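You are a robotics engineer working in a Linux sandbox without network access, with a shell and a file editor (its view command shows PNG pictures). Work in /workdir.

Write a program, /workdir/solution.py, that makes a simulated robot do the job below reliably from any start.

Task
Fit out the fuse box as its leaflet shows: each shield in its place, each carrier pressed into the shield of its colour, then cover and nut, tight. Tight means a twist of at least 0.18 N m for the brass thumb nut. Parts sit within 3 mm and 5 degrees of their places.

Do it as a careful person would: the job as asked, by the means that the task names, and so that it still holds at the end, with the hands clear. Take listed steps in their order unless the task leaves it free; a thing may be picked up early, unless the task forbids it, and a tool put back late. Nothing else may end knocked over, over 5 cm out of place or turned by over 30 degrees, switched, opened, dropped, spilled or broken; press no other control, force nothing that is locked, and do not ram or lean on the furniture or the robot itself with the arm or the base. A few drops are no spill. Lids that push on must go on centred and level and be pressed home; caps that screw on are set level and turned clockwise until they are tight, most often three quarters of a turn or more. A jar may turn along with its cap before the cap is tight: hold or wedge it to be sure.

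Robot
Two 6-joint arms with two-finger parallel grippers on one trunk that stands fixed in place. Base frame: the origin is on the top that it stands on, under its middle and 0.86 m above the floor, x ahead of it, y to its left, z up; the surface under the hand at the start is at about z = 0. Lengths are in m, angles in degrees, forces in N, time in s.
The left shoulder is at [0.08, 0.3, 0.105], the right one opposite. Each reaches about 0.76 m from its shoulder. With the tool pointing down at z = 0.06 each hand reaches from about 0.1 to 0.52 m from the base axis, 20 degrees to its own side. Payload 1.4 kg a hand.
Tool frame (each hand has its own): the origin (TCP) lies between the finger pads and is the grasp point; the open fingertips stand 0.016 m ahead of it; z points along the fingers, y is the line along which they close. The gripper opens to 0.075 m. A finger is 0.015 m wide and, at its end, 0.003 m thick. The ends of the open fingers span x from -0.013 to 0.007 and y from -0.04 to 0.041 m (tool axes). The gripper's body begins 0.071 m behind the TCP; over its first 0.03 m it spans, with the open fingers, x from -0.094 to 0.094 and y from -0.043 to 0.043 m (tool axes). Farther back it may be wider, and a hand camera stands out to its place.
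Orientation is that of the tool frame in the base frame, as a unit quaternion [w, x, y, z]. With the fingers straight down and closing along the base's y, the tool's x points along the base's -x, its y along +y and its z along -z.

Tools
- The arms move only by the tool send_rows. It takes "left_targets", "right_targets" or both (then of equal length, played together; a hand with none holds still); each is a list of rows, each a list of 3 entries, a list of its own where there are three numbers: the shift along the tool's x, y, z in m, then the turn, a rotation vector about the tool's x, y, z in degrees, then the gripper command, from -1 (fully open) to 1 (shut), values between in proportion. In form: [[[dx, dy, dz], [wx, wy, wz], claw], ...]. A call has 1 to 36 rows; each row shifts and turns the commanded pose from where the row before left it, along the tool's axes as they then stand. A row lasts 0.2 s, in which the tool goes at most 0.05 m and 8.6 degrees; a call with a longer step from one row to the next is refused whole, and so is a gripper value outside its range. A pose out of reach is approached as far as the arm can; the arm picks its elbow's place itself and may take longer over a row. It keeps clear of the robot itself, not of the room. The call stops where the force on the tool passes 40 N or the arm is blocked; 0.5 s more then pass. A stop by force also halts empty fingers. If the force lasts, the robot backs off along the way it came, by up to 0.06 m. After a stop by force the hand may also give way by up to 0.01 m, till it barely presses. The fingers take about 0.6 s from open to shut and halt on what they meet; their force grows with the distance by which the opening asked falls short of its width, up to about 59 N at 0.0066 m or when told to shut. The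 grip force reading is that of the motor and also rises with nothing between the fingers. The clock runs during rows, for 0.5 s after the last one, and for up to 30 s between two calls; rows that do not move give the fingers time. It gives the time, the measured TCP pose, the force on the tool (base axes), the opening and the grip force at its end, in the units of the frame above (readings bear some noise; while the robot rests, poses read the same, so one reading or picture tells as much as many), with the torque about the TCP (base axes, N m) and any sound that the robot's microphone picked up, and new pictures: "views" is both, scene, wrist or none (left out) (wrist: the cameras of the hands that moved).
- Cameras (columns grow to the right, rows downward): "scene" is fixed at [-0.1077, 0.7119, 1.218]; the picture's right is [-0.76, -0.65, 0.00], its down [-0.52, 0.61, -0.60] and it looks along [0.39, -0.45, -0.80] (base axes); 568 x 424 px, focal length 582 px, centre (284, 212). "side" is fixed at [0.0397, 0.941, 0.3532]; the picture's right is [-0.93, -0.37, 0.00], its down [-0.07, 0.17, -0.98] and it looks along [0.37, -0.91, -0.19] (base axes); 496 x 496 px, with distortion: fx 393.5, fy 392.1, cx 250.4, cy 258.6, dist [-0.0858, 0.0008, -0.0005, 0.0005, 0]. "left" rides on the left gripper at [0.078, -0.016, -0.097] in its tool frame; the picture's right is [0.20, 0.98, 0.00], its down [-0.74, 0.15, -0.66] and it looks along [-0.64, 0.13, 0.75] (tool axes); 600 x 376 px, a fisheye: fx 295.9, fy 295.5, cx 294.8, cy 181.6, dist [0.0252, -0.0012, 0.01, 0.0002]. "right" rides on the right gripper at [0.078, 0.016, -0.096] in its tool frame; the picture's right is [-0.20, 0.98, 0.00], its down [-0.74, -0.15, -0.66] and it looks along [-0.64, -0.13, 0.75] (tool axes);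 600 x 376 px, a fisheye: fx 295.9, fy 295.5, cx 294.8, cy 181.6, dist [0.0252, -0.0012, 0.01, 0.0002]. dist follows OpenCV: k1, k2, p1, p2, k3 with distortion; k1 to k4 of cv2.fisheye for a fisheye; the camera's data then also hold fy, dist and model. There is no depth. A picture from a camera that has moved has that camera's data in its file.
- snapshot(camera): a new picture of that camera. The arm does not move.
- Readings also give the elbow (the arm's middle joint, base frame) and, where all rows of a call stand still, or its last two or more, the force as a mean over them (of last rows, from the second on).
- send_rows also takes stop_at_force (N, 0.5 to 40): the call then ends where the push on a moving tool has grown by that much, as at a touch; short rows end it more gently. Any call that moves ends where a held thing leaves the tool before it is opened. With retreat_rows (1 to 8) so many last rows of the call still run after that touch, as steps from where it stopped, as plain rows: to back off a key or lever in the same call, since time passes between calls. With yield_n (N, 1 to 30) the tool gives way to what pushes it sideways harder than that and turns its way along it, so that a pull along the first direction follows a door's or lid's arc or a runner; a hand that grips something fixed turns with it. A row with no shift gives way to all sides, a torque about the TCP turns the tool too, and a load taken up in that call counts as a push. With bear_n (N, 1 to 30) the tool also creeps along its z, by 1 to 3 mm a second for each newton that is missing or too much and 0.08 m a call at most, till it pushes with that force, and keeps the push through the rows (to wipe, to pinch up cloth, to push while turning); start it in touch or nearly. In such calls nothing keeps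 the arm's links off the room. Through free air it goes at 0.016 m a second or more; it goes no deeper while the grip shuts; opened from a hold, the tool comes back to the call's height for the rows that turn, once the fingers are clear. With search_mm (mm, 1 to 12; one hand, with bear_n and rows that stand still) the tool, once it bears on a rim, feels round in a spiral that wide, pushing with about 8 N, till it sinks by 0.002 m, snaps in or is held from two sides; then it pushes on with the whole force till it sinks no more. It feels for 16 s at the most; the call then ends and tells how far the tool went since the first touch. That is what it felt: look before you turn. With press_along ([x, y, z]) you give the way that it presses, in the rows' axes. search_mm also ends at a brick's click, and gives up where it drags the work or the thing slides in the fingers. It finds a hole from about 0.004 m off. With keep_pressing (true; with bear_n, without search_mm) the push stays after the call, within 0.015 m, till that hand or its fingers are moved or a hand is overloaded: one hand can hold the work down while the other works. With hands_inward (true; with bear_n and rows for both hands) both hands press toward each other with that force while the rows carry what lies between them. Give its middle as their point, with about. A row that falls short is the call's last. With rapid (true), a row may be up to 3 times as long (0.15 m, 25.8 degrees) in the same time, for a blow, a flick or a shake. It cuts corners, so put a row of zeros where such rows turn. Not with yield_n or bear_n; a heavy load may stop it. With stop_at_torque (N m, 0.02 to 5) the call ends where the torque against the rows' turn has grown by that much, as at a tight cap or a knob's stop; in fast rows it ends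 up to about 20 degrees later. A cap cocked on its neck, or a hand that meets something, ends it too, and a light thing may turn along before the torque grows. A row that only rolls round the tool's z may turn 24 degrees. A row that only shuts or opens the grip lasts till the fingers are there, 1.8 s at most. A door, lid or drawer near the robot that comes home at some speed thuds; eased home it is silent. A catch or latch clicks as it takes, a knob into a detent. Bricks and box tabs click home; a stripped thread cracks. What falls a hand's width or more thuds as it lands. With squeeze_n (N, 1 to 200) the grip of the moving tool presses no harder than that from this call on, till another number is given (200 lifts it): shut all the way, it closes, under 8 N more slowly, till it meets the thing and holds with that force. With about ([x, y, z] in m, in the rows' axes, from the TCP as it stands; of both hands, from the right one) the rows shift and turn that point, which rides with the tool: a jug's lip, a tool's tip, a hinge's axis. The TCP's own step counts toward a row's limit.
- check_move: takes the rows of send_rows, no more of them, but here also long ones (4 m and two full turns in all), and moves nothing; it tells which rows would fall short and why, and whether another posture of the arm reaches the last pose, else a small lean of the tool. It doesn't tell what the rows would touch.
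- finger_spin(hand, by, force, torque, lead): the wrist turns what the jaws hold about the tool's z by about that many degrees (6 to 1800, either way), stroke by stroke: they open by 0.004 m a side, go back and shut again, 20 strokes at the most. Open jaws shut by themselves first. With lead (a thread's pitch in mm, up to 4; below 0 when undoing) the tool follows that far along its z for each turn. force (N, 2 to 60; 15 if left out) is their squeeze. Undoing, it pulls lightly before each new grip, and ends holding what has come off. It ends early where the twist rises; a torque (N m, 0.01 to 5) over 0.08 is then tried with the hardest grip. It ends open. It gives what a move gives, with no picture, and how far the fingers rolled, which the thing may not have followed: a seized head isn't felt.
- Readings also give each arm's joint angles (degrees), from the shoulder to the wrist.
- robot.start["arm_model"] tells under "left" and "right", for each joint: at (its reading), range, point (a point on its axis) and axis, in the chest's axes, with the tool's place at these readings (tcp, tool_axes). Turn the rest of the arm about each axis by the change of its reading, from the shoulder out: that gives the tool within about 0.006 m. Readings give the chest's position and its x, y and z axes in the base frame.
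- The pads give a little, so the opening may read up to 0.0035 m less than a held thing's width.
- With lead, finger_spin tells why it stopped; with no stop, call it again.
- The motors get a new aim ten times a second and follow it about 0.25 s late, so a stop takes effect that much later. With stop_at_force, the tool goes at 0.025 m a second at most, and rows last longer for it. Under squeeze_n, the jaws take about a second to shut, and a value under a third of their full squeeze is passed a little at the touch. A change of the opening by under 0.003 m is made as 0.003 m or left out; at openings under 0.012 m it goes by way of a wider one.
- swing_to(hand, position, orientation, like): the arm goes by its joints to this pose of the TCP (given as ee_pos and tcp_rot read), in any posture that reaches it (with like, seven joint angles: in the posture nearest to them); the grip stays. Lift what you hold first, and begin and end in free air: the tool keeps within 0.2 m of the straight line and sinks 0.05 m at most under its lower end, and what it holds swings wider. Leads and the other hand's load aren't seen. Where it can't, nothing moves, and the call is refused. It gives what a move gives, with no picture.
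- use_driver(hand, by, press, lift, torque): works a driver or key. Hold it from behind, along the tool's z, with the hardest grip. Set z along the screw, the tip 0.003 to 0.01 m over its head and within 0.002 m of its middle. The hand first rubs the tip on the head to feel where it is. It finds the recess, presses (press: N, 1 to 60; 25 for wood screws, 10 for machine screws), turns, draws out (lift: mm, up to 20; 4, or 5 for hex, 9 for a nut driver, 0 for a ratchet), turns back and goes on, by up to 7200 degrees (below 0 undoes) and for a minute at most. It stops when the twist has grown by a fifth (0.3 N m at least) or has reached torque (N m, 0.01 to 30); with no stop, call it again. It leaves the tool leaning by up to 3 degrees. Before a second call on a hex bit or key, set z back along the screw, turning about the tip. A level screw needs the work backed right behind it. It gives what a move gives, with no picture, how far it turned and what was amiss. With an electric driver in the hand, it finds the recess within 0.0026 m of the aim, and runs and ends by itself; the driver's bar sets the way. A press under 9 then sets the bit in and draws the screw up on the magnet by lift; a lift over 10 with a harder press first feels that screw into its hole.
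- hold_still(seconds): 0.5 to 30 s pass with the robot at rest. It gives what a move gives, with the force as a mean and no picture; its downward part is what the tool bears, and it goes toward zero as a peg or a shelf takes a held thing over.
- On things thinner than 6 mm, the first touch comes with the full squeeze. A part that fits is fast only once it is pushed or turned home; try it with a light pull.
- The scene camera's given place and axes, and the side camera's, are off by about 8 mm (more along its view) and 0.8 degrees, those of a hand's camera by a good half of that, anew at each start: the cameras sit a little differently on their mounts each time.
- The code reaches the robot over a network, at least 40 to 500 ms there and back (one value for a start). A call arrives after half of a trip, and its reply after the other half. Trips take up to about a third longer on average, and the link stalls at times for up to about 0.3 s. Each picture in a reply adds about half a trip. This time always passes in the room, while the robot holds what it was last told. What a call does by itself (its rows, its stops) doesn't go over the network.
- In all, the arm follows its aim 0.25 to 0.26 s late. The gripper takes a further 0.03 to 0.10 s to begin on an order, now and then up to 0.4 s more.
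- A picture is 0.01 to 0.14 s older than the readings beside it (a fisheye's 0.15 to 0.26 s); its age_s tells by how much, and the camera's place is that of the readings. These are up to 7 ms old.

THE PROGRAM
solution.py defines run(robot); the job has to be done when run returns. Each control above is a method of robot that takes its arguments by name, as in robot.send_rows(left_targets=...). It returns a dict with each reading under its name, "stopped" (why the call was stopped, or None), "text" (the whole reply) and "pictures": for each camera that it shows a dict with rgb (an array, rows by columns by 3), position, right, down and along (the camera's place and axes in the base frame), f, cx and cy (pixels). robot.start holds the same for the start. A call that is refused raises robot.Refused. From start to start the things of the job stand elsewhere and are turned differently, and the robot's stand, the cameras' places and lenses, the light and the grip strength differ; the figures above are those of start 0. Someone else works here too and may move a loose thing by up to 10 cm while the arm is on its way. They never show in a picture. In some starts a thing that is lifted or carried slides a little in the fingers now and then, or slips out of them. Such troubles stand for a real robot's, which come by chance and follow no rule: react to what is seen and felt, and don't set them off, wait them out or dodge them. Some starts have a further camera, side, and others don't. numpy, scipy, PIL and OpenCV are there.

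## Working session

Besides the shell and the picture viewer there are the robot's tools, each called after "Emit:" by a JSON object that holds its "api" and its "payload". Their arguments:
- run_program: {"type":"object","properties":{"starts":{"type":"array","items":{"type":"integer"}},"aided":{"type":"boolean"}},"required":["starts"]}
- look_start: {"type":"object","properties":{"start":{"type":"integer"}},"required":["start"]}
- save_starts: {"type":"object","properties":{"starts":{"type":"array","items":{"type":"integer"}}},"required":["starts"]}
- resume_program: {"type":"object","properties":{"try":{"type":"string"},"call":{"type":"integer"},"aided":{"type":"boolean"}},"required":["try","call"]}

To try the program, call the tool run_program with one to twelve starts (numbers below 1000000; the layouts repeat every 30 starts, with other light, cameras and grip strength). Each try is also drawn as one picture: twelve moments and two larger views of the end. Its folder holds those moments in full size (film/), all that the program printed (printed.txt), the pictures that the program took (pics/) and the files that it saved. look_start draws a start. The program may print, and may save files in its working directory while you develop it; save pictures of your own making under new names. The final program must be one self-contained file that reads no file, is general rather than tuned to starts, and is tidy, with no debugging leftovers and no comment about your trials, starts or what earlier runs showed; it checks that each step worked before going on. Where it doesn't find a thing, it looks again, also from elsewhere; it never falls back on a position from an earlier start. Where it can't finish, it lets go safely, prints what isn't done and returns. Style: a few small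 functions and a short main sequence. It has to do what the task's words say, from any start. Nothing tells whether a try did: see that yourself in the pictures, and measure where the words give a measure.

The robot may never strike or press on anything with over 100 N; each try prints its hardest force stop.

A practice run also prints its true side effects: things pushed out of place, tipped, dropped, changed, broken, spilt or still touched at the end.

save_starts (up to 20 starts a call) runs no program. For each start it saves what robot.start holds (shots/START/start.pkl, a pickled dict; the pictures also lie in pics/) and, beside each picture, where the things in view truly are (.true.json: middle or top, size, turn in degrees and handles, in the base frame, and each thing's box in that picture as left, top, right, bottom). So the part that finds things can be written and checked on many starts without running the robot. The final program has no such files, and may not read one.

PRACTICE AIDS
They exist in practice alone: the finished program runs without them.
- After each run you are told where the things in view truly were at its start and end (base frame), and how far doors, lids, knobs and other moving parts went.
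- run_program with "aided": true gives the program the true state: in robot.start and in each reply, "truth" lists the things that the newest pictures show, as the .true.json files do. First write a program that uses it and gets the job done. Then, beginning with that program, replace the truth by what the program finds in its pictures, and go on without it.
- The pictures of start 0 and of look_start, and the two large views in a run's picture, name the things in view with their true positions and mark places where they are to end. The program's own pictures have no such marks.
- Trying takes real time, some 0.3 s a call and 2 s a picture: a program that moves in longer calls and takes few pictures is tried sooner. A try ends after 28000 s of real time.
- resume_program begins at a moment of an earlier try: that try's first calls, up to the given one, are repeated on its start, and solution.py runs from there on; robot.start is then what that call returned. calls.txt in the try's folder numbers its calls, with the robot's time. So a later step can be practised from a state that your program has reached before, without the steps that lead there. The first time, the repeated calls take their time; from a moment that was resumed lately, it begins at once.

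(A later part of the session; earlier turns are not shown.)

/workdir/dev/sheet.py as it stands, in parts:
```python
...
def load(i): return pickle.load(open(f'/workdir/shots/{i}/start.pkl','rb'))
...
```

Emit:
{"api": "run_program", "payload": {"starts": [192,193,194,195,196,197,198,199,200,201,202,203], "aided": true}}

```text
start 192: the program ran to its end; ended at 997 s after 655 calls; force stops 0; side effects: none; picture: runs/029_start192/film.png
truly, at the start (base frame, m): fuse box base middle [0.267, 0.187, 0.044], turned -88.0 degrees; red fuse shield middle [0.28, -0.063, 0.01], turned -90.0 degrees; yellow fuse shield middle [0.208, -0.008, 0.01], turned -90.0 degrees; white fuse shield middle [0.352, -0.063, 0.01], turned -90.0 degrees; blue fuse shield middle [0.352, -0.008, 0.01], turned -90.0 degrees; red fuse shield middle [0.208, -0.063, 0.01], turned -90.0 degrees; white fuse shield middle [0.28, -0.008, 0.01], turned -90.0 degrees; fuse box cover middle [0.406, 0.204, 0.023], turned -91.0 degrees; red fuse carrier middle [0.303, -0.178, 0.029], turned -89.0 degrees; yellow fuse carrier middle [0.384, -0.232, 0.029], turned -89.0 degrees; white fuse carrier middle [0.224, -0.233, 0.029], turned -89.0 degrees; blue fuse carrier middle [0.223, -0.178, 0.029], turned -89.0 degrees; red fuse carrier middle [0.383, -0.177, 0.029], turned -89.0 degrees; white fuse carrier middle [0.304, -0.233, 0.029], turned -89.0 degrees; brass thumb nut middle [0.166, -0.207, 0.011], turned -89.0 degrees; carrier tray middle [0.278, -0.205, 0.013], turned -89.0 degrees
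truly, at the end (base frame, m): fuse box base middle [0.265, 0.184, 0.044], turned -88.0 degrees; red fuse shield middle [0.281, 0.125, 0.042], turned -88.0 degrees; yellow fuse shield middle [0.277, 0.244, 0.042], turned -88.0 degrees; white fuse shield middle [0.282, 0.092, 0.042], turned -88.0 degrees; blue fuse shield middle [0.279, 0.156, 0.042], turned -89.0 degrees; red fuse shield middle [0.276, 0.276, 0.042], turned -88.0 degrees; white fuse shield middle [0.278, 0.212, 0.042], turned -88.0 degrees; fuse box cover middle [0.279, 0.184, 0.059], turned -88.0 degrees; red fuse carrier middle [0.276, 0.276, 0.051], turned -88.0 degrees; yellow fuse carrier middle [0.277, 0.244, 0.051], turned -88.0 degrees; white fuse carrier middle [0.278, 0.212, 0.051], turned -88.0 degrees; blue fuse carrier middle [0.279, 0.156, 0.051], turned -88.0 degrees; red fuse carrier middle [0.281, 0.124, 0.051], turned -88.0 degrees; white fuse carrier middle [0.281, 0.092, 0.051], turned -88.0 degrees; brass thumb nut middle [0.278, 0.184, 0.088], turned -100.0 degrees; kitchen scale tare button middle [0.184, 0.385, 0.019], slid to -0.0 (shut 0.0, open 0.002)
truly, parts that move: kitchen scale tare button slides from 0 (shut) to 2 (open) mm: -0 at the start, -0 to -0 on the way, -0 at the end
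Trying again: the red shield is no longer in the left hand.
Trying again: the white shield is not where it should be.
The fuse box is fitted out.
calls 656 cpu 101 real 2158

start 193: the program ran to its end; ended at 746 s after 488 calls; force stops 0; side effects: none; picture: runs/029_start193/film.png
truly, at the start (base frame, m): fuse box base middle [0.211, 0.193, 0.044], turned -93.0 degrees; red fuse shield middle [0.28, -0.063, 0.01], turned -90.0 degrees; yellow fuse shield middle [0.208, -0.008, 0.01], turned -90.0 degrees; white fuse shield middle [0.352, -0.063, 0.01], turned -90.0 degrees; blue fuse shield middle [0.352, -0.008, 0.01], turned -90.0 degrees; red fuse shield middle [0.208, -0.063, 0.01], turned -90.0 degrees; white fuse shield middle [0.28, -0.008, 0.01], turned -90.0 degrees; fuse box cover middle [0.413, 0.21, 0.023], turned -89.0 degrees; red fuse carrier middle [0.31, -0.182, 0.029], turned -89.0 degrees; yellow fuse carrier middle [0.391, -0.235, 0.029], turned -89.0 degrees; white fuse carrier middle [0.231, -0.238, 0.029], turned -89.0 degrees; blue fuse carrier middle [0.23, -0.183, 0.029], turned -89.0 degrees; red fuse carrier middle [0.39, -0.18, 0.029], turned -89.0 degrees; white fuse carrier middle [0.311, -0.237, 0.029], turned -89.0 degrees; brass thumb nut middle [0.173, -0.211, 0.011], turned -89.0 degrees; carrier tray middle [0.285, -0.209, 0.013], turned -89.0 degrees
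truly, at the end (base frame, m): fuse box base middle [0.211, 0.193, 0.044], turned -93.0 degrees; red fuse shield middle [0.222, 0.133, 0.042], turned -93.0 degrees; yellow fuse shield middle [0.227, 0.252, 0.042], turned -93.0 degrees; white fuse shield middle [0.22, 0.1, 0.042], turned -93.0 degrees; blue fuse shield middle [0.223, 0.164, 0.042], turned -93.0 degrees; red fuse shield middle [0.229, 0.284, 0.042], turned -93.0 degrees; white fuse shield middle [0.225, 0.22, 0.042], turned -93.0 degrees; fuse box cover middle [0.413, 0.21, 0.023], turned -89.0 degrees; red fuse carrier middle [0.229, 0.284, 0.051], turned -93.0 degrees; yellow fuse carrier middle [0.227, 0.252, 0.051], turned -93.0 degrees; white fuse carrier middle [0.226, 0.22, 0.051], turned -93.0 degrees; blue fuse carrier middle [0.223, 0.164, 0.051], turned -93.0 degrees; red fuse carrier middle [0.222, 0.133, 0.051], turned -93.0 degrees; white fuse carrier middle [0.31, -0.238, 0.029], turned -89.0 degrees; brass thumb nut middle [0.173, -0.211, 0.011], turned -89.0 degrees; kitchen scale tare button middle [0.184, 0.385, 0.019], slid to -0.0 (shut 0.0, open 0.002)
truly, parts that move: kitchen scale tare button slides from 0 (shut) to 2 (open) mm: -0 at the start, -0 to -0 on the way, -0 at the end
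Trying again: the yellow shield is no longer in the left hand.
Trying again: the white carrier is caught on an edge.
Trying again: the white carrier is caught on an edge.
Stopped: the right hand finds no way to [214.  97. 122.].
Not done: carrier 6, cover, nut.
calls 488 cpu 77 real 1463

start 194: the program ran to its end; ended at 1167 s after 629 calls; force stops 0; side effects: none; picture: runs/029_start194/film.png
truly, at the start (base frame, m): fuse box base middle [0.245, 0.145, 0.044], turned -96.0 degrees; red fuse shield middle [0.28, -0.113, 0.01], turned -90.0 degrees; yellow fuse shield middle [0.208, -0.058, 0.01], turned -90.0 degrees; white fuse shield middle [0.352, -0.113, 0.01], turned -90.0 degrees; blue fuse shield middle [0.352, -0.058, 0.01], turned -90.0 degrees; red fuse shield middle [0.208, -0.113, 0.01], turned -90.0 degrees; white fuse shield middle [0.28, -0.058, 0.01], turned -90.0 degrees; fuse box cover middle [0.42, 0.158, 0.023], turned -85.0 degrees; red fuse carrier middle [0.318, -0.224, 0.029], turned -90.0 degrees; yellow fuse carrier middle [0.397, -0.279, 0.029], turned -90.0 degrees; white fuse carrier middle [0.237, -0.278, 0.029], turned -90.0 degrees; blue fuse carrier middle [0.238, -0.223, 0.029], turned -90.0 degrees; red fuse carrier middle [0.398, -0.224, 0.029], turned -90.0 degrees; white fuse carrier middle [0.317, -0.279, 0.029], turned -90.0 degrees; brass thumb nut middle [0.181, -0.25, 0.011], turned -90.0 degrees; carrier tray middle [0.293, -0.251, 0.013], turned -90.0 degrees
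truly, at the end (base frame, m): fuse box base middle [0.243, 0.144, 0.044], turned -96.0 degrees; red fuse shield middle [0.25, 0.083, 0.042], turned -97.0 degrees; yellow fuse shield middle [0.263, 0.202, 0.042], turned -96.0 degrees; white fuse shield middle [0.247, 0.051, 0.042], turned -96.0 degrees; blue fuse shield middle [0.253, 0.114, 0.042], turned -96.0 degrees; red fuse shield middle [0.266, 0.234, 0.042], turned -96.0 degrees; white fuse shield middle [0.26, 0.17, 0.042], turned -96.0 degrees; fuse box cover middle [0.256, 0.143, 0.059], turned -96.0 degrees; red fuse carrier middle [0.266, 0.234, 0.051], turned -96.0 degrees; yellow fuse carrier middle [0.263, 0.202, 0.051], turned -96.0 degrees; white fuse carrier middle [0.26, 0.17, 0.051], turned -96.0 degrees; blue fuse carrier middle [0.253, 0.114, 0.051], turned -96.0 degrees; red fuse carrier middle [0.251, 0.082, 0.051], turned -96.0 degrees; white fuse carrier middle [0.247, 0.051, 0.051], turned -96.0 degrees; brass thumb nut middle [0.257, 0.142, 0.088], turned -107.0 degrees; kitchen scale tare button middle [0.184, 0.335, 0.019], slid to -0.0 (shut 0.0, open 0.002)
truly, parts that move: kitchen scale tare button slides from 0 (shut) to 2 (open) mm: -0 at the start, -0 to -0 on the way, -0 at the end
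The fuse box is fitted out.
calls 630 cpu 76 real 2359

start 195: the program ran to its end; ended at 735 s after 333 calls; force stops 0; side effects: none; picture: runs/029_start195/film.png
truly, at the start (base frame, m): fuse box base middle [0.222, 0.185, 0.044], turned -89.0 degrees; red fuse shield middle [0.28, -0.063, 0.01], turned -90.0 degrees; yellow fuse shield middle [0.208, -0.008, 0.01], turned -90.0 degrees; white fuse shield middle [0.352, -0.063, 0.01], turned -90.0 degrees; blue fuse shield middle [0.352, -0.008, 0.01], turned -90.0 degrees; red fuse shield middle [0.208, -0.063, 0.01], turned -90.0 degrees; white fuse shield middle [0.28, -0.008, 0.01], turned -90.0 degrees; fuse box cover middle [0.415, 0.219, 0.023], turned -86.0 degrees; red fuse carrier middle [0.308, -0.181, 0.029], turned -91.0 degrees; yellow fuse carrier middle [0.387, -0.237, 0.029], turned -91.0 degrees; white fuse carrier middle [0.227, -0.234, 0.029], turned -91.0 degrees; blue fuse carrier middle [0.228, -0.179, 0.029], turned -91.0 degrees; red fuse carrier middle [0.388, -0.182, 0.029], turned -91.0 degrees; white fuse carrier middle [0.307, -0.236, 0.029], turned -91.0 degrees; brass thumb nut middle [0.17, -0.206, 0.011], turned -91.0 degrees; carrier tray middle [0.282, -0.208, 0.013], turned -91.0 degrees
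truly, at the end (base frame, m): fuse box base middle [0.222, 0.185, 0.044], turned -89.0 degrees; red fuse shield middle [0.237, 0.125, 0.042], turned -89.0 degrees; yellow fuse shield middle [0.235, 0.245, 0.042], turned -90.0 degrees; white fuse shield middle [0.238, 0.094, 0.042], turned -88.0 degrees; blue fuse shield middle [0.236, 0.157, 0.042], turned -89.0 degrees; red fuse shield middle [0.234, 0.277, 0.042], turned -89.0 degrees; white fuse shield middle [0.235, 0.214, 0.042], turned -88.0 degrees; fuse box cover middle [0.415, 0.219, 0.023], turned -86.0 degrees; red fuse carrier middle [0.308, -0.181, 0.029], turned -91.0 degrees; yellow fuse carrier middle [0.368, 0.153, 0.022], turned -169.0 degrees; white fuse carrier middle [0.236, 0.213, 0.051], turned -89.0 degrees; blue fuse carrier middle [0.228, -0.179, 0.029], turned -91.0 degrees; red fuse carrier middle [0.388, -0.182, 0.029], turned -91.0 degrees; white fuse carrier middle [0.307, -0.236, 0.029], turned -91.0 degrees; brass thumb nut middle [0.17, -0.206, 0.011], turned -91.0 degrees; kitchen scale tare button middle [0.184, 0.385, 0.019], slid to -0.0 (shut 0.0, open 0.002)
truly, parts that move: kitchen scale tare button slides from 0 (shut) to 2 (open) mm: -0 at the start, -0 to -0 on the way, -0 at the end
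Trying again: the yellow carrier is no longer in the left hand.
Stopped: the yellow carrier is nowhere to be seen.
Not done: carrier 1, carrier 2, carrier 4, carrier 5, carrier 6, cover, nut.
calls 334 cpu 208 real 1330

start 196: the program ran to its end; ended at 1065 s after 678 calls; force stops 1, the hardest at 42 N; side effects: none; picture: runs/029_start196/film.png
truly, at the start (base frame, m): fuse box base middle [0.209, 0.195, 0.044], turned -87.0 degrees; red fuse shield middle [0.28, -0.063, 0.01], turned -90.0 degrees; yellow fuse shield middle [0.208, -0.008, 0.01], turned -90.0 degrees; white fuse shield middle [0.352, -0.063, 0.01], turned -90.0 degrees; blue fuse shield middle [0.352, -0.008, 0.01], turned -90.0 degrees; red fuse shield middle [0.208, -0.063, 0.01], turned -90.0 degrees; white fuse shield middle [0.28, -0.008, 0.01], turned -90.0 degrees; fuse box cover middle [0.395, 0.185, 0.023], turned -90.0 degrees; red fuse carrier middle [0.329, -0.175, 0.029], turned -86.0 degrees; yellow fuse carrier middle [0.413, -0.225, 0.029], turned -86.0 degrees; white fuse carrier middle [0.253, -0.236, 0.029], turned -86.0 degrees; blue fuse carrier middle [0.25, -0.181, 0.029], turned -86.0 degrees; red fuse carrier middle [0.409, -0.17, 0.029], turned -86.0 degrees; white fuse carrier middle [0.333, -0.23, 0.029], turned -86.0 degrees; brass thumb nut middle [0.195, -0.213, 0.011], turned -86.0 degrees; carrier tray middle [0.306, -0.205, 0.013], turned -86.0 degrees
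truly, at the end (base frame, m): fuse box base middle [0.207, 0.19, 0.044], turned -87.0 degrees; red fuse shield middle [0.223, 0.13, 0.042], turned -87.0 degrees; yellow fuse shield middle [0.218, 0.25, 0.042], turned -87.0 degrees; white fuse shield middle [0.226, 0.098, 0.042], turned -87.0 degrees; blue fuse shield middle [0.222, 0.162, 0.042], turned -87.0 degrees; red fuse shield middle [0.215, 0.282, 0.042], turned -87.0 degrees; white fuse shield middle [0.219, 0.218, 0.042], turned -87.0 degrees; fuse box cover middle [0.221, 0.189, 0.059], turned -87.0 degrees; red fuse carrier middle [0.215, 0.282, 0.051], turned -87.0 degrees; yellow fuse carrier middle [0.218, 0.25, 0.051], turned -87.0 degrees; white fuse carrier middle [0.219, 0.218, 0.051], turned -87.0 degrees; blue fuse carrier middle [0.222, 0.162, 0.051], turned -87.0 degrees; red fuse carrier middle [0.223, 0.13, 0.051], turned -87.0 degrees; white fuse carrier middle [0.226, 0.098, 0.051], turned -87.0 degrees; brass thumb nut middle [0.22, 0.19, 0.088], turned -99.0 degrees; kitchen scale tare button middle [0.184, 0.385, 0.019], slid to -0.0 (shut 0.0, open 0.002)
truly, parts that move: kitchen scale tare button slides from 0 (shut) to 2 (open) mm: -0 at the start, -0 to -0 on the way, -0 at the end; peg jaw turns from 0 (shut) to 17 (open) degrees: -0 at the start, -0 to -0 on the way, -0 at the end
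Trying again: the blue shield is no longer in the left hand.
Trying again: the cover is no longer in the left hand.
Trying again: the nut is not where it should be.
The fuse box is fitted out.
calls 679 cpu 87 real 2261

start 197: the program ran to its end; ended at 1058 s after 634 calls; force stops 0; side effects: none; picture: runs/029_start197/film.png
truly, at the start (base frame, m): fuse box base middle [0.259, 0.194, 0.044], turned -83.0 degrees; red fuse shield middle [0.28, -0.063, 0.01], turned -90.0 degrees; yellow fuse shield middle [0.208, -0.008, 0.01], turned -90.0 degrees; white fuse shield middle [0.352, -0.063, 0.01], turned -90.0 degrees; blue fuse shield middle [0.352, -0.008, 0.01], turned -90.0 degrees; red fuse shield middle [0.208, -0.063, 0.01], turned -90.0 degrees; white fuse shield middle [0.28, -0.008, 0.01], turned -90.0 degrees; fuse box cover middle [0.395, 0.185, 0.023], turned -90.0 degrees; red fuse carrier middle [0.309, -0.178, 0.029], turned -87.0 degrees; yellow fuse carrier middle [0.391, -0.229, 0.029], turned -87.0 degrees; white fuse carrier middle [0.232, -0.238, 0.029], turned -87.0 degrees; blue fuse carrier middle [0.229, -0.183, 0.029], turned -87.0 degrees; red fuse carrier middle [0.388, -0.174, 0.029], turned -87.0 degrees; white fuse carrier middle [0.312, -0.233, 0.029], turned -87.0 degrees; brass thumb nut middle [0.173, -0.213, 0.011], turned -87.0 degrees; carrier tray middle [0.285, -0.207, 0.013], turned -87.0 degrees
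truly, at the end (base frame, m): fuse box base middle [0.257, 0.192, 0.044], turned -83.0 degrees; red fuse shield middle [0.278, 0.134, 0.042], turned -83.0 degrees; yellow fuse shield middle [0.263, 0.253, 0.042], turned -83.0 degrees; white fuse shield middle [0.282, 0.103, 0.042], turned -83.0 degrees; blue fuse shield middle [0.274, 0.166, 0.042], turned -83.0 degrees; red fuse shield middle [0.259, 0.285, 0.042], turned -83.0 degrees; white fuse shield middle [0.267, 0.221, 0.042], turned -83.0 degrees; fuse box cover middle [0.271, 0.194, 0.059], turned -83.0 degrees; red fuse carrier middle [0.259, 0.285, 0.051], turned -83.0 degrees; yellow fuse carrier middle [0.263, 0.253, 0.051], turned -83.0 degrees; white fuse carrier middle [0.267, 0.222, 0.051], turned -83.0 degrees; blue fuse carrier middle [0.274, 0.166, 0.051], turned -83.0 degrees; red fuse carrier middle [0.278, 0.134, 0.051], turned -83.0 degrees; white fuse carrier middle [0.282, 0.102, 0.051], turned -83.0 degrees; brass thumb nut middle [0.271, 0.194, 0.088], turned -96.0 degrees; kitchen scale tare button middle [0.184, 0.385, 0.019], slid to -0.0 (shut 0.0, open 0.002)
truly, parts that move: kitchen scale tare button slides from 0 (shut) to 2 (open) mm: -0 at the start, -0 to -0 on the way, -0 at the end
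The fuse box is fitted out.
calls 635 cpu 88 real 2262

start 198: the program ran to its end; ended at 979 s after 644 calls; force stops 0; side effects: none; picture: runs/029_start198/film.png
truly, at the start (base frame, m): fuse box base middle [0.25, 0.191, 0.044], turned -81.0 degrees; red fuse shield middle [0.28, -0.063, 0.01], turned -90.0 degrees; yellow fuse shield middle [0.208, -0.008, 0.01], turned -90.0 degrees; white fuse shield middle [0.352, -0.063, 0.01], turned -90.0 degrees; blue fuse shield middle [0.352, -0.008, 0.01], turned -90.0 degrees; red fuse shield middle [0.208, -0.063, 0.01], turned -90.0 degrees; white fuse shield middle [0.28, -0.008, 0.01], turned -90.0 degrees; fuse box cover middle [0.399, 0.185, 0.023], turned -90.0 degrees; red fuse carrier middle [0.328, -0.18, 0.029], turned -93.0 degrees; yellow fuse carrier middle [0.405, -0.239, 0.029], turned -93.0 degrees; white fuse carrier middle [0.245, -0.231, 0.029], turned -93.0 degrees; blue fuse carrier middle [0.248, -0.176, 0.029], turned -93.0 degrees; red fuse carrier middle [0.408, -0.184, 0.029], turned -93.0 degrees; white fuse carrier middle [0.325, -0.235, 0.029], turned -93.0 degrees; brass thumb nut middle [0.19, -0.2, 0.011], turned -93.0 degrees; carrier tray middle [0.301, -0.206, 0.013], turned -93.0 degrees
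truly, at the end (base frame, m): fuse box base middle [0.249, 0.189, 0.044], turned -81.0 degrees; red fuse shield middle [0.272, 0.131, 0.042], turned -81.0 degrees; yellow fuse shield middle [0.253, 0.25, 0.042], turned -82.0 degrees; white fuse shield middle [0.276, 0.1, 0.042], turned -81.0 degrees; blue fuse shield middle [0.267, 0.163, 0.042], turned -81.0 degrees; red fuse shield middle [0.248, 0.282, 0.042], turned -81.0 degrees; white fuse shield middle [0.258, 0.219, 0.042], turned -81.0 degrees; fuse box cover middle [0.263, 0.19, 0.059], turned -81.0 degrees; red fuse carrier middle [0.248, 0.282, 0.051], turned -81.0 degrees; yellow fuse carrier middle [0.253, 0.25, 0.051], turned -81.0 degrees; white fuse carrier middle [0.258, 0.218, 0.051], turned -81.0 degrees; blue fuse carrier middle [0.267, 0.163, 0.051], turned -81.0 degrees; red fuse carrier middle [0.272, 0.131, 0.051], turned -81.0 degrees; white fuse carrier middle [0.276, 0.1, 0.051], turned -81.0 degrees; brass thumb nut middle [0.263, 0.191, 0.088], turned -95.0 degrees; kitchen scale tare button middle [0.184, 0.385, 0.019], slid to -0.0 (shut 0.0, open 0.002)
truly, parts that move: kitchen scale tare button slides from 0 (shut) to 2 (open) mm: -0 at the start, -0 to -0 on the way, -0 at the end; peg jaw turns from 0 (shut) to 17 (open) degrees: -0 at the start, -0 to -0 on the way, -0 at the end
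The fuse box is fitted out.
calls 645 cpu 77 real 2131

start 199: the program ran to its end; ended at 850 s after 432 calls; force stops 0; side effects: none; picture: runs/029_start199/film.png
truly, at the start (base frame, m): fuse box base middle [0.199, 0.139, 0.044], turned -83.0 degrees; red fuse shield middle [0.28, -0.113, 0.01], turned -90.0 degrees; yellow fuse shield middle [0.208, -0.058, 0.01], turned -90.0 degrees; white fuse shield middle [0.352, -0.113, 0.01], turned -90.0 degrees; blue fuse shield middle [0.352, -0.058, 0.01], turned -90.0 degrees; red fuse shield middle [0.208, -0.113, 0.01], turned -90.0 degrees; white fuse shield middle [0.28, -0.058, 0.01], turned -90.0 degrees; fuse box cover middle [0.395, 0.135, 0.023], turned -90.0 degrees; red fuse carrier middle [0.29, -0.223, 0.029], turned -89.0 degrees; yellow fuse carrier middle [0.371, -0.276, 0.029], turned -89.0 degrees; white fuse carrier middle [0.211, -0.28, 0.029], turned -89.0 degrees; blue fuse carrier middle [0.21, -0.225, 0.029], turned -89.0 degrees; red fuse carrier middle [0.37, -0.221, 0.029], turned -89.0 degrees; white fuse carrier middle [0.291, -0.278, 0.029], turned -89.0 degrees; brass thumb nut middle [0.153, -0.254, 0.011], turned -89.0 degrees; nail brush middle [0.47, 0.41, 0.018], turned 100.0 degrees
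truly, at the end (base frame, m): fuse box base middle [0.264, 0.137, 0.044], turned -84.0 degrees; red fuse shield middle [0.283, 0.079, 0.042], turned -85.0 degrees; yellow fuse shield middle [0.272, 0.199, 0.042], turned -84.0 degrees; white fuse shield middle [0.287, 0.047, 0.042], turned -84.0 degrees; blue fuse shield middle [0.28, 0.111, 0.042], turned -85.0 degrees; red fuse shield middle [0.268, 0.23, 0.042], turned -85.0 degrees; white fuse shield middle [0.275, 0.167, 0.042], turned -84.0 degrees; fuse box cover middle [0.395, 0.135, 0.023], turned -90.0 degrees; red fuse carrier middle [0.268, 0.23, 0.051], turned -84.0 degrees; yellow fuse carrier middle [0.272, 0.198, 0.051], turned -84.0 degrees; white fuse carrier middle [0.275, 0.166, 0.051], turned -84.0 degrees; blue fuse carrier middle [0.21, -0.225, 0.029], turned -89.0 degrees; red fuse carrier middle [0.343, -0.242, 0.034], turned 82.0 degrees; white fuse carrier middle [0.291, -0.278, 0.029], turned -89.0 degrees; brass thumb nut middle [0.153, -0.254, 0.011], turned -89.0 degrees; kitchen scale middle [0.27, 0.39, 0.009], turned -90.0 degrees
truly, parts that move: peg jaw turns from 0 (shut) to 17 (open) degrees: -0 at the start, -0 to -0 on the way, -0 at the end; kitchen scale tare button slides from 0 (shut) to 2 (open) mm: -0 at the start, -0 to -0 on the way, -0 at the end
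Trying again: the red shield is not where it should be.
Trying again: the red shield is not where it should be.
Trying again: the red carrier is no longer in the right hand.
Stopped: the red carrier is nowhere to be seen.
Not done: carrier 4, carrier 5, carrier 6, cover, nut.
calls 433 cpu 222 real 1513

start 200: the program ran to its end; ended at 967 s after 629 calls; force stops 0; side effects: none; picture: runs/029_start200/film.png
truly, at the start (base frame, m): fuse box base middle [0.213, 0.189, 0.044], turned -94.0 degrees; red fuse shield middle [0.28, -0.063, 0.01], turned -90.0 degrees; yellow fuse shield middle [0.208, -0.008, 0.01], turned -90.0 degrees; white fuse shield middle [0.352, -0.063, 0.01], turned -90.0 degrees; blue fuse shield middle [0.352, -0.008, 0.01], turned -90.0 degrees; red fuse shield middle [0.208, -0.063, 0.01], turned -90.0 degrees; white fuse shield middle [0.28, -0.008, 0.01], turned -90.0 degrees; fuse box cover middle [0.413, 0.208, 0.023], turned -94.0 degrees; red fuse carrier middle [0.334, -0.17, 0.029], turned -89.0 degrees; yellow fuse carrier middle [0.416, -0.223, 0.029], turned -89.0 degrees; white fuse carrier middle [0.256, -0.227, 0.029], turned -89.0 degrees; blue fuse carrier middle [0.254, -0.172, 0.029], turned -89.0 degrees; red fuse carrier middle [0.414, -0.168, 0.029], turned -89.0 degrees; white fuse carrier middle [0.336, -0.225, 0.029], turned -89.0 degrees; brass thumb nut middle [0.198, -0.201, 0.011], turned -89.0 degrees; carrier tray middle [0.31, -0.198, 0.013], turned -89.0 degrees
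truly, at the end (base frame, m): fuse box base middle [0.212, 0.188, 0.044], turned -95.0 degrees; red fuse shield middle [0.221, 0.127, 0.042], turned -95.0 degrees; yellow fuse shield middle [0.23, 0.247, 0.042], turned -94.0 degrees; white fuse shield middle [0.219, 0.095, 0.042], turned -95.0 degrees; blue fuse shield middle [0.223, 0.159, 0.042], turned -94.0 degrees; red fuse shield middle [0.233, 0.279, 0.042], turned -94.0 degrees; white fuse shield middle [0.228, 0.215, 0.042], turned -95.0 degrees; fuse box cover middle [0.227, 0.188, 0.059], turned -94.0 degrees; red fuse carrier middle [0.233, 0.279, 0.051], turned -95.0 degrees; yellow fuse carrier middle [0.231, 0.247, 0.051], turned -95.0 degrees; white fuse carrier middle [0.227, 0.215, 0.051], turned -95.0 degrees; blue fuse carrier middle [0.223, 0.159, 0.051], turned -95.0 degrees; red fuse carrier middle [0.221, 0.127, 0.051], turned -95.0 degrees; white fuse carrier middle [0.219, 0.095, 0.051], turned -95.0 degrees; brass thumb nut middle [0.226, 0.187, 0.088], turned -108.0 degrees; kitchen scale tare button middle [0.184, 0.385, 0.019], slid to -0.0 (shut 0.0, open 0.002)
truly, parts that move: kitchen scale tare button slides from 0 (shut) to 2 (open) mm: -0 at the start, -0 to -0 on the way, -0 at the end; peg jaw turns from 0 (shut) to 17 (open) degrees: -0 at the start, -0 to -0 on the way, -0 at the end
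The fuse box is fitted out.
calls 630 cpu 78 real 2098

start 201: the program ran to its end; ended at 1201 s after 669 calls; force stops 0; side effects: none; picture: runs/029_start201/film.png
truly, at the start (base frame, m): fuse box base middle [0.241, 0.192, 0.044], turned -100.0 degrees; red fuse shield middle [0.28, -0.063, 0.01], turned -90.0 degrees; yellow fuse shield middle [0.208, -0.008, 0.01], turned -90.0 degrees; white fuse shield middle [0.352, -0.063, 0.01], turned -90.0 degrees; blue fuse shield middle [0.352, -0.008, 0.01], turned -90.0 degrees; red fuse shield middle [0.208, -0.063, 0.01], turned -90.0 degrees; white fuse shield middle [0.28, -0.008, 0.01], turned -90.0 degrees; fuse box cover middle [0.412, 0.201, 0.023], turned -98.0 degrees; red fuse carrier middle [0.332, -0.178, 0.029], turned -87.0 degrees; yellow fuse carrier middle [0.415, -0.228, 0.029], turned -87.0 degrees; white fuse carrier middle [0.255, -0.237, 0.029], turned -87.0 degrees; blue fuse carrier middle [0.252, -0.182, 0.029], turned -87.0 degrees; red fuse carrier middle [0.412, -0.173, 0.029], turned -87.0 degrees; white fuse carrier middle [0.335, -0.233, 0.029], turned -87.0 degrees; brass thumb nut middle [0.196, -0.213, 0.011], turned -87.0 degrees; carrier tray middle [0.308, -0.206, 0.013], turned -87.0 degrees
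truly, at the end (base frame, m): fuse box base middle [0.172, 0.204, 0.044], turned -102.0 degrees; red fuse shield middle [0.172, 0.143, 0.042], turned -103.0 degrees; yellow fuse shield middle [0.198, 0.26, 0.042], turned -102.0 degrees; white fuse shield middle [0.166, 0.111, 0.042], turned -103.0 degrees; blue fuse shield middle [0.179, 0.174, 0.042], turned -103.0 degrees; red fuse shield middle [0.204, 0.291, 0.042], turned -103.0 degrees; white fuse shield middle [0.191, 0.228, 0.042], turned -102.0 degrees; fuse box cover middle [0.185, 0.2, 0.059], turned -103.0 degrees; red fuse carrier middle [0.205, 0.291, 0.051], turned -102.0 degrees; yellow fuse carrier middle [0.198, 0.26, 0.051], turned -102.0 degrees; white fuse carrier middle [0.191, 0.229, 0.051], turned -102.0 degrees; blue fuse carrier middle [0.178, 0.174, 0.051], turned -102.0 degrees; red fuse carrier middle [0.172, 0.143, 0.051], turned -102.0 degrees; white fuse carrier middle [0.166, 0.111, 0.051], turned -102.0 degrees; brass thumb nut middle [0.185, 0.201, 0.088], turned -116.0 degrees; kitchen scale tare button middle [0.184, 0.385, 0.019], slid to -0.0 (shut 0.0, open 0.002)
truly, parts that move: kitchen scale tare button slides from 0 (shut) to 2 (open) mm: -0 at the start, -0 to -0 on the way, -0 at the end; peg jaw turns from 0 (shut) to 17 (open) degrees: -0 at the start, -0 to -0 on the way, -0 at the end
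Trying again: the red shield is not where it should be.
Trying again: the red shield is not where it should be.
Trying again: the thread has not taken the nut.
Trying again: the thread has not taken the nut.
The fuse box is fitted out.
calls 670 cpu 88 real 2425

start 202: the program ran to its end; ended at 1317 s after 783 calls; force stops 0; side effects: none; picture: runs/029_start202/film.png
truly, at the start (base frame, m): fuse box base middle [0.246, 0.143, 0.044], turned -94.0 degrees; red fuse shield middle [0.33, -0.113, 0.01], turned -90.0 degrees; yellow fuse shield middle [0.258, -0.058, 0.01], turned -90.0 degrees; white fuse shield middle [0.402, -0.113, 0.01], turned -90.0 degrees; blue fuse shield middle [0.402, -0.058, 0.01], turned -90.0 degrees; red fuse shield middle [0.258, -0.113, 0.01], turned -90.0 degrees; white fuse shield middle [0.33, -0.058, 0.01], turned -90.0 degrees; fuse box cover middle [0.468, 0.137, 0.023], turned -97.0 degrees; red fuse carrier middle [0.347, -0.228, 0.029], turned -94.0 degrees; yellow fuse carrier middle [0.424, -0.288, 0.029], turned -94.0 degrees; white fuse carrier middle [0.264, -0.278, 0.029], turned -94.0 degrees; blue fuse carrier middle [0.267, -0.223, 0.029], turned -94.0 degrees; red fuse carrier middle [0.427, -0.233, 0.029], turned -94.0 degrees; white fuse carrier middle [0.344, -0.283, 0.029], turned -94.0 degrees; brass thumb nut middle [0.209, -0.247, 0.011], turned -94.0 degrees; carrier tray middle [0.321, -0.254, 0.013], turned -94.0 degrees
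truly, at the end (base frame, m): fuse box base middle [0.247, 0.141, 0.044], turned -95.0 degrees; red fuse shield middle [0.254, 0.08, 0.042], turned -96.0 degrees; yellow fuse shield middle [0.266, 0.2, 0.042], turned -96.0 degrees; white fuse shield middle [0.252, 0.049, 0.042], turned -95.0 degrees; blue fuse shield middle [0.257, 0.112, 0.042], turned -96.0 degrees; red fuse shield middle [0.268, 0.232, 0.042], turned -95.0 degrees; white fuse shield middle [0.263, 0.168, 0.042], turned -95.0 degrees; fuse box cover middle [0.26, 0.14, 0.059], turned -95.0 degrees; red fuse carrier middle [0.269, 0.232, 0.051], turned -95.0 degrees; yellow fuse carrier middle [0.265, 0.2, 0.051], turned -95.0 degrees; white fuse carrier middle [0.263, 0.168, 0.051], turned -95.0 degrees; blue fuse carrier middle [0.257, 0.112, 0.051], turned -95.0 degrees; red fuse carrier middle [0.254, 0.08, 0.051], turned -95.0 degrees; white fuse carrier middle [0.252, 0.048, 0.051], turned -95.0 degrees; brass thumb nut middle [0.26, 0.14, 0.089], turned 149.0 degrees; kitchen scale tare button middle [0.234, 0.335, 0.019], slid to -0.0 (shut 0.0, open 0.002)
truly, parts that move: kitchen scale tare button slides from 0 (shut) to 2 (open) mm: -0 at the start, -0 to -0 on the way, -0 at the end
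Trying again: the blue shield is no longer in the left hand.
Trying again: the red shield is no longer in the left hand.
Trying again: the red carrier is not where it should be.
Trying again: the nut is not where it should be.
Trying again: the nut is no longer in the left hand.
Trying again: the nut is not where it should be.
Trying again: the left arm was stopped on its way.
Stopped: the base is nowhere to be seen.
Not done: nut.
calls 784 cpu 117 real 2568

start 203: the program ran to its end; ended at 797 s after 424 calls; force stops 0; side effects: none; picture: runs/029_start203/film.png
truly, at the start (base frame, m): fuse box base middle [0.223, 0.192, 0.044], turned -96.0 degrees; red fuse shield middle [0.28, -0.063, 0.01], turned -90.0 degrees; yellow fuse shield middle [0.208, -0.008, 0.01], turned -90.0 degrees; white fuse shield middle [0.352, -0.063, 0.01], turned -90.0 degrees; blue fuse shield middle [0.352, -0.008, 0.01], turned -90.0 degrees; red fuse shield middle [0.208, -0.063, 0.01], turned -90.0 degrees; white fuse shield middle [0.28, -0.008, 0.01], turned -90.0 degrees; fuse box cover middle [0.416, 0.223, 0.023], turned -85.0 degrees; red fuse carrier middle [0.282, -0.178, 0.029], turned -90.0 degrees; yellow fuse carrier middle [0.362, -0.233, 0.029], turned -90.0 degrees; white fuse carrier middle [0.202, -0.232, 0.029], turned -90.0 degrees; blue fuse carrier middle [0.202, -0.177, 0.029], turned -90.0 degrees; red fuse carrier middle [0.362, -0.178, 0.029], turned -90.0 degrees; white fuse carrier middle [0.282, -0.233, 0.029], turned -90.0 degrees; brass thumb nut middle [0.145, -0.205, 0.011], turned -90.0 degrees; peg jaw middle [0.512, -0.204, 0.009], turned to -0.0 degrees (shut 0.0, open 17.0)
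truly, at the end (base frame, m): fuse box base middle [0.223, 0.192, 0.044], turned -96.0 degrees; red fuse shield middle [0.23, 0.131, 0.042], turned -96.0 degrees; yellow fuse shield middle [0.243, 0.25, 0.042], turned -96.0 degrees; white fuse shield middle [0.226, 0.099, 0.042], turned -96.0 degrees; blue fuse shield middle [0.233, 0.162, 0.042], turned -96.0 degrees; red fuse shield middle [0.246, 0.283, 0.042], turned -96.0 degrees; white fuse shield middle [0.239, 0.218, 0.042], turned -96.0 degrees; fuse box cover middle [0.416, 0.223, 0.023], turned -85.0 degrees; red fuse carrier middle [0.126, 0.231, 0.012], turned 15.0 degrees; yellow fuse carrier middle [0.243, 0.25, 0.051], turned -96.0 degrees; white fuse carrier middle [0.239, 0.218, 0.051], turned -96.0 degrees; blue fuse carrier middle [0.202, -0.177, 0.029], turned -90.0 degrees; red fuse carrier middle [0.362, -0.178, 0.029], turned -90.0 degrees; white fuse carrier middle [0.282, -0.232, 0.029], turned -90.0 degrees; brass thumb nut middle [0.145, -0.205, 0.011], turned -90.0 degrees; kitchen scale tare button middle [0.184, 0.385, 0.019], slid to -0.0 (shut 0.0, open 0.002)
truly, parts that move: peg jaw turns from 0 (shut) to 17 (open) degrees: -0 at the start, -0 to -0 on the way, -0 at the end; kitchen scale tare button slides from 0 (shut) to 2 (open) mm: -0 at the start, -0 to -0 on the way, -0 at the end
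Trying again: the white shield is no longer in the left hand.
Trying again: the white carrier is no longer in the left hand.
Trying again: the red carrier is no longer in the left hand.
Stopped: the red carrier is nowhere to be seen.
Not done: carrier 1, carrier 4, carrier 5, carrier 6, cover, nut.
calls 425 cpu 219 real 1434
```

```bash
cd /workdir
cd runs && python3 - <<'E'
import glob,re,pickle,numpy as np
np.set_printoptions(precision=0,suppress=True,linewidth=200)
for d in sorted(glob.glob('02[579]_start*')):
    L=pickle.load(open(d+'/log.pkl','rb'))
    for l in open(d+'/notes.txt'):
        if 'no longer' in l:
            c=int(l[1:l.index(']')]);side='left' if 'left' in l else 'right'
            g=max(i for i in range(c) if 'squeeze_n' in L[i][1])
            print(d[:3],d[9:],l.strip()[:45],'| grip call',g,'t since grip %.1f'%(L[c][2]['time']-L[g][2]['time']),'calls',[(L[i][0][:5],len(L[i][1].get(side+'_targets',[])),round(L[i][2][side+'_grip_width']*1000),L[i][2].get('heard')) for i in range(g,c+1) if side+'_grip_width' in L[i][2]][-6:],'at',1000*np.array(L[c][2][side+'_ee_pos']),L[c][2]['stopped'] and L[c][2]['stopped'][:60])
E
```

```text
025 151 [610] AMISS the nut is no longer in the left  | grip call 609 t since grip 1.7 calls [('send_', 2, 24, None), ('send_', 4, 13, None)] at [190. 200. 136.] stopped in row 4 (left hand): the held thing left the tool; 
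025 151 [624] AMISS the nut is no longer in the left  | grip call 623 t since grip 1.7 calls [('send_', 2, 24, None), ('send_', 4, 12, None)] at [188. 200. 137.] stopped in row 4 (left hand): the held thing left the tool; 
025 151 [638] AMISS the nut is no longer in the left  | grip call 637 t since grip 1.7 calls [('send_', 2, 24, None), ('send_', 4, 12, None)] at [190. 197. 138.] stopped in row 4 (left hand): the held thing left the tool; 
025 151 [654] AMISS the nut is no longer in the left  | grip call 653 t since grip 1.7 calls [('send_', 2, 24, None), ('send_', 4, 13, None)] at [192. 192. 137.] stopped in row 4 (left hand): the held thing left the tool; 
025 159 [679] AMISS the nut is no longer in the left  | grip call 678 t since grip 1.8 calls [('send_', 2, 25, None), ('send_', 4, 10, None)] at [289. 147. 135.] stopped in row 4 (left hand): the held thing left the tool; 
025 176 [605] AMISS the nut is no longer in the left  | grip call 604 t since grip 2.8 calls [('send_', 2, 25, None), ('send_', 4, 0, None)] at [266. 192. 138.] stopped in row 4 (left hand): the held thing left the tool; 
025 179 [544] AMISS the nut is no longer in the left  | grip call 541 t since grip 4.6 calls [('send_', 2, 24, None), ('send_', 4, 24, None), ('swing', 0, 24, None), ('send_', 14, 12, None)] at [208.  12. 118.] stopped in row 4 (left hand): the held thing left the tool; 
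027 180 [593] AMISS the cover is no longer in the lef | grip call 590 t since grip 4.9 calls [('send_', 2, 59, None), ('send_', 4, 59, None), ('swing', 0, 59, None), ('send_', 12, 44, 'thud')] at [275. 190. 141.] stopped in row 9 (left hand): the held thing left the tool; 
029 192 [45] AMISS the red shield is no longer in the | grip call 42 t since grip 4.5 calls [('send_', 2, 46, None), ('send_', 4, 46, None), ('swing', 0, 46, None), ('send_', 18, 30, None)] at [238. 107. 123.] stopped in row 9 (left hand): the held thing left the tool; 
029 193 [69] AMISS the yellow shield is no longer in  | grip call 66 t since grip 4.5 calls [('send_', 2, 46, None), ('send_', 4, 46, None), ('swing', 0, 46, None), ('send_', 15, 22, None)] at [212.  32. 121.] stopped in row 4 (left hand): the held thing left the tool; 
029 195 [261] AMISS the yellow carrier is no longer i | grip call 258 t since grip 4.1 calls [('send_', 2, 43, None), ('send_', 4, 43, None), ('swing', 0, 43, None), ('send_', 11, 0, None)] at [229. 124. 149.] stopped in row 5 (left hand): the held thing left the tool; 
029 196 [117] AMISS the blue shield is no longer in t | grip call 114 t since grip 4.9 calls [('send_', 2, 46, None), ('send_', 4, 46, None), ('swing', 0, 46, None), ('send_', 14, 4, 'thud')] at [342.   6. 128.] stopped in row 4 (left hand): the held thing left the tool; 
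029 196 [496] AMISS the cover is no longer in the lef | grip call 493 t since grip 4.4 calls [('send_', 2, 59, None), ('send_', 4, 59, None), ('swing', 0, 59, None), ('send_', 12, 44, 'thud')] at [323. 192. 142.] stopped in row 7 (left hand): the held thing left the tool; 
029 199 [360] AMISS the red carrier is no longer in t | grip call 357 t since grip 4.1 calls [('send_', 2, 43, None), ('send_', 4, 43, None), ('swing', 0, 43, None), ('send_', 15, 1, None)] at [ 351. -176.  153.] stopped in row 5 (right hand): the held thing left the tool;
029 202 [115] AMISS the blue shield is no longer in t | grip call 114 t since grip 2.0 calls [('send_', 2, 46, None), ('send_', 4, 22, None)] at [404. -53.  59.] stopped in row 4 (left hand): the held thing left the tool; 
029 202 [153] AMISS the red shield is no longer in th | grip call 152 t since grip 3.0 calls [('send_', 2, 46, None), ('send_', 4, 8, None)] at [ 333. -109.   61.] stopped in row 4 (left hand): the held thing left the tool; 
029 202 [580] AMISS the nut is no longer in the left  | grip call 577 t since grip 4.4 calls [('send_', 2, 24, None), ('send_', 4, 24, None), ('swing', 0, 24, None), ('send_', 15, 0, 'thud')] at [259. -49. 126.] stopped in row 5 (left hand): the held thing left the tool; 
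029 203 [91] AMISS the white shield is no longer in t | grip call 90 t since grip 1.7 calls [('send_', 2, 46, None), ('send_', 4, 35, None)] at [286.  -7.  57.] stopped in row 4 (left hand): the held thing left the tool; 
029 203 [238] AMISS the white carrier is no longer in | grip call 237 t since grip 1.6 calls [('send_', 2, 43, None), ('send_', 4, 26, None)] at [233.  99. 120.] stopped in row 4 (left hand): the held thing left the tool; 
029 203 [348] AMISS the red carrier is no longer in t | grip call 345 t since grip 4.8 calls [('send_', 2, 43, None), ('send_', 4, 43, None), ('swing', 0, 43, None), ('send_', 12, 1, None)] at [247. 280. 149.] stopped in row 10 (left hand): the held thing left the tool;
```

```bash
cd /workdir/runs && python3 - <<'E'
import glob,re,pickle,numpy as np
np.set_printoptions(precision=0,suppress=True,linewidth=200)
for d in sorted(glob.glob('02[579]_start*')):
    L=pickle.load(open(d+'/log.pkl','rb'))
    for l in open(d+'/notes.txt'):
        if 'no longer' in l and d[9:] not in('151','159','176'):
            c=int(l[1:l.index(']')]);side='left' if 'left' in l else 'right'
            what=l.split('AMISS the ')[1].split(' is no')[0].split()
            seen={}
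            for i in range(c,min(len(L),c+12)):
                for t in L[i][2].get('truth',[]):
                    if t['name'].endswith(what[-1]) and (len(what)==1 or t['name'].startswith(what[0])): seen[tuple(np.round(t['centre'],2))]=t
            print(d[:3],d[9:],c,what,1000*np.array(L[c][2][side+'_ee_pos']),[(list(np.round(1000*np.array(t['centre'])).astype(int).tolist()),t['yaw'],t['tilt']) for t in seen.values()])
print(t)
E
sed -n '/no longer/,$p' 029_start202/notes.txt | grep -v gap | tail -75 | cut -c1-170
```

```text
025 179 544 ['nut'] [208.  12. 118.] [([247, -28, 11], -130.0, 180)]
027 180 593 ['cover'] [275. 190. 141.] [([373, 195, 23], -104.0, 0)]
029 192 45 ['red', 'shield'] [238. 107. 123.] [([280, -63, 10], -90.0, 0), ([231, 76, 43], -81.0, 0)]
029 193 69 ['yellow', 'shield'] [212.  32. 121.] [([210, -9, 10], -90.0, 0)]
029 195 261 ['yellow', 'carrier'] [229. 124. 149.] [([373, 171, 25], -174.0, 58), ([368, 153, 22], -169.0, 90)]
029 196 117 ['blue', 'shield'] [342.   6. 128.] [([354, -9, 10], -91.0, 0)]
029 196 496 ['cover'] [323. 192. 142.] [([416, 185, 23], -82.0, 0)]
029 199 360 ['red', 'carrier'] [ 351. -176.  153.] [([268, 230, 51], -84.0, 0), ([343, -242, 34], 82.0, 129)]
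029 202 115 ['blue', 'shield'] [404. -53.  59.] [([403, -58, 10], -89.0, 0)]
029 202 153 ['red', 'shield'] [ 333. -109.   61.] [([332, -110, 10], -56.0, 0), ([265, 234, 42], -94.0, 0)]
029 202 580 ['nut'] [259. -49. 126.] [([265, -36, 11], 11.0, 0)]
029 203 91 ['white', 'shield'] [286.  -7.  57.] [([352, -62, 10], -90.0, 0), ([285, -10, 12], -89.0, 0)]
029 203 238 ['white', 'carrier'] [233.  99. 120.] [([227, 98, 65], -96.0, 3), ([282, -233, 29], -90.0, 0)]
029 203 348 ['red', 'carrier'] [247. 280. 149.] [([126, 231, 12], 15.0, 90), ([362, -178, 29], -90.0, 0)]
{'name': 'laundry liquid bottle', 'centre': [0.57, 0.23, 0.104], 'size': [0.08, 0.08, 0.208], 'yaw': -90.0, 'tilt': 0, 'foot_top_z': [0.0, 0.208]}
[600]     held nut 0.84  [-0.3 -0.   0.4  0.   0.   0. ]
[600]     base 0.96 133 [ 1.1  0.4 -0.6 -0.   0.1  0. ]
[600]    rel [-2.2 -0.2 16.5  0.1 -0.1  0.1] TRUE [ -0.9  -0.4  16.5 100.    0. ]
[605]    set [ 0.6 -0.5  6.9 -0.4 -0.  -0.1] [ 0.7 -0.6  0.8]
[607]    pull 2.7361497720395107 [ -1.    1.4 -15.6]
[614]     nut 0.83 34 [-1.5 -3.1 -0.   0.  -0.  -0. ]
[617]     nut 0.76 38 [-1.1  1.6 -0.   0.   0.  -0. ]
[620]     nut 0.86 38 [-2.2 -1.6 -0.   0.   0.   0. ]
[623]     nut 0.72 38 [-0.2 -2.  -0.  -0.   0.   0. ]
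[623]    strokes {np.float64(-45.0): array([ 3.2, -1.2]), np.float64(15.0): array([ 1.7, -2.4]), np.float64(75.0): array([ 3.4, -4.5]), np.float64(135.0): array([ 5.4, -4
[626]     nut 0.85 38 [-0.1 -0.1 -1.2  0.  -0.  -0. ]
[628]    stroke 5.2 0.32 False [0.2, 0.13, 0.06] [ 1.6 -3.   2. ] -45 None TRUE [   0.     0.6    5.5 -115.     0. ]
[632]     nut 0.73 38 [ 0.   0.   0.5 -0.   0.  -0. ]
[634]    stroke 5.6 0.32 False [0.02, -0.16, 0.02] [ 0. -1.  0.] -44 None TRUE [ 0.   0.6  5.5 65.   0. ]
[638]     nut 0.76 38 [-0.  -0.1 -1.2  0.  -0.   0. ]
[640]    stroke 4.5 0.32 False [0.02, 0.02, 0.05] [ 2.9 -0.7  0.3] -44 None TRUE [   0.     0.6    4.5 -116.     0. ]
[644]     nut 0.79 38 [-0.  -0.1 -0.8  0.   0.  -0. ]
[646]    stroke 3.7 0.32 False [0.11, 0.13, 0.04] [ 2.5 -2.2 -0.2] -45 None TRUE [ 0.   0.6  4.5 64.   0. ]
[650]     nut 0.85 38 [-0.1  0.  -0.1 -0.  -0.   0. ]
[652]    stroke 3.5 0.32 False [-0.01, 0.0, 0.06] [ 0.9 -0.1 -5.9] -44 None TRUE [   0.     0.6    3.5 -116.     0. ]
[656]     nut 0.79 38 [-0.  -0.  -0.8  0.   0.   0. ]
[658]    stroke 2.7 0.32 False [0.19, 0.21, 0.07] [ 2.2 -1.8 -4.6] -45 None TRUE [ 0.   0.6  3.5 63.   0. ]
[662]     nut 0.82 38 [-0.1  0.1 -0.6 -0.  -0.   0. ]
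[664]    stroke 2.2 0.32 False [-0.14, -0.03, 0.05] [ 1.7  0.3 -6.1] -44 None TRUE [   0.     0.6    2.5 -116.     0. ]
[668]     nut 0.70 38 [ 0.2 -0.1  0.2 -0.   0.1 -0. ]
[670]    stroke 2.4 0.32 False [-0.11, 0.09, 0.05] [ 3.6 -1.1 -8. ] -44 None TRUE [ 0.1 -0.4  2.5 64.   0. ]
[674]     nut 0.37 38 [ 0.2 -0.1  1.1  0.   0.1  0. ]
[676]    stroke 3.5 0.32 False [0.18, -0.08, 0.05] [ 3.  -2.4 -9.8] -45 None TRUE [  -0.1   -0.4    2.5 -115.     1. ]
[680]     nut 0.18 38 [-0.   0.  -0.5 -0.  -0.  -0. ]
[680] AMISS the nut is not where it should be
[682] find base left []
[684] find base left []
[686] find base left []
[688] find base left []
[691] find base right []
[694] find base left []
[697] find base right []
[700] find base left []
[702] find base left []
[704] find base left []
[705] STOPPED left out of reach 35.7 [-1.4  0.  -0.8]
[705] AMISS the left arm was stopped on its way
[707] find base left []
[709] find base left []
[711] find base left []
[713] find base left []
[716] find base right []
[719] find base left []
[722] find base right []
[725] find base left []
[727] find base left []
[729] find base left []
[732] find base right []
[734] find base right []
[736] find base right []
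[738] find base right []
[740] find base right []
[742] find base right []
[744] find base right []
[747] find base left []
[749] find base left []
[751] find base left []
[754] find base right []
[757] find base left []
[760] find base right []
[763] find base left []
[765] find base left []
[767] find base left []
[770] find base right []
[772] find base right []
[774] find base right []
[776] find base right []
[778] find base right []
[780] find base right []
[782] find base right []
```

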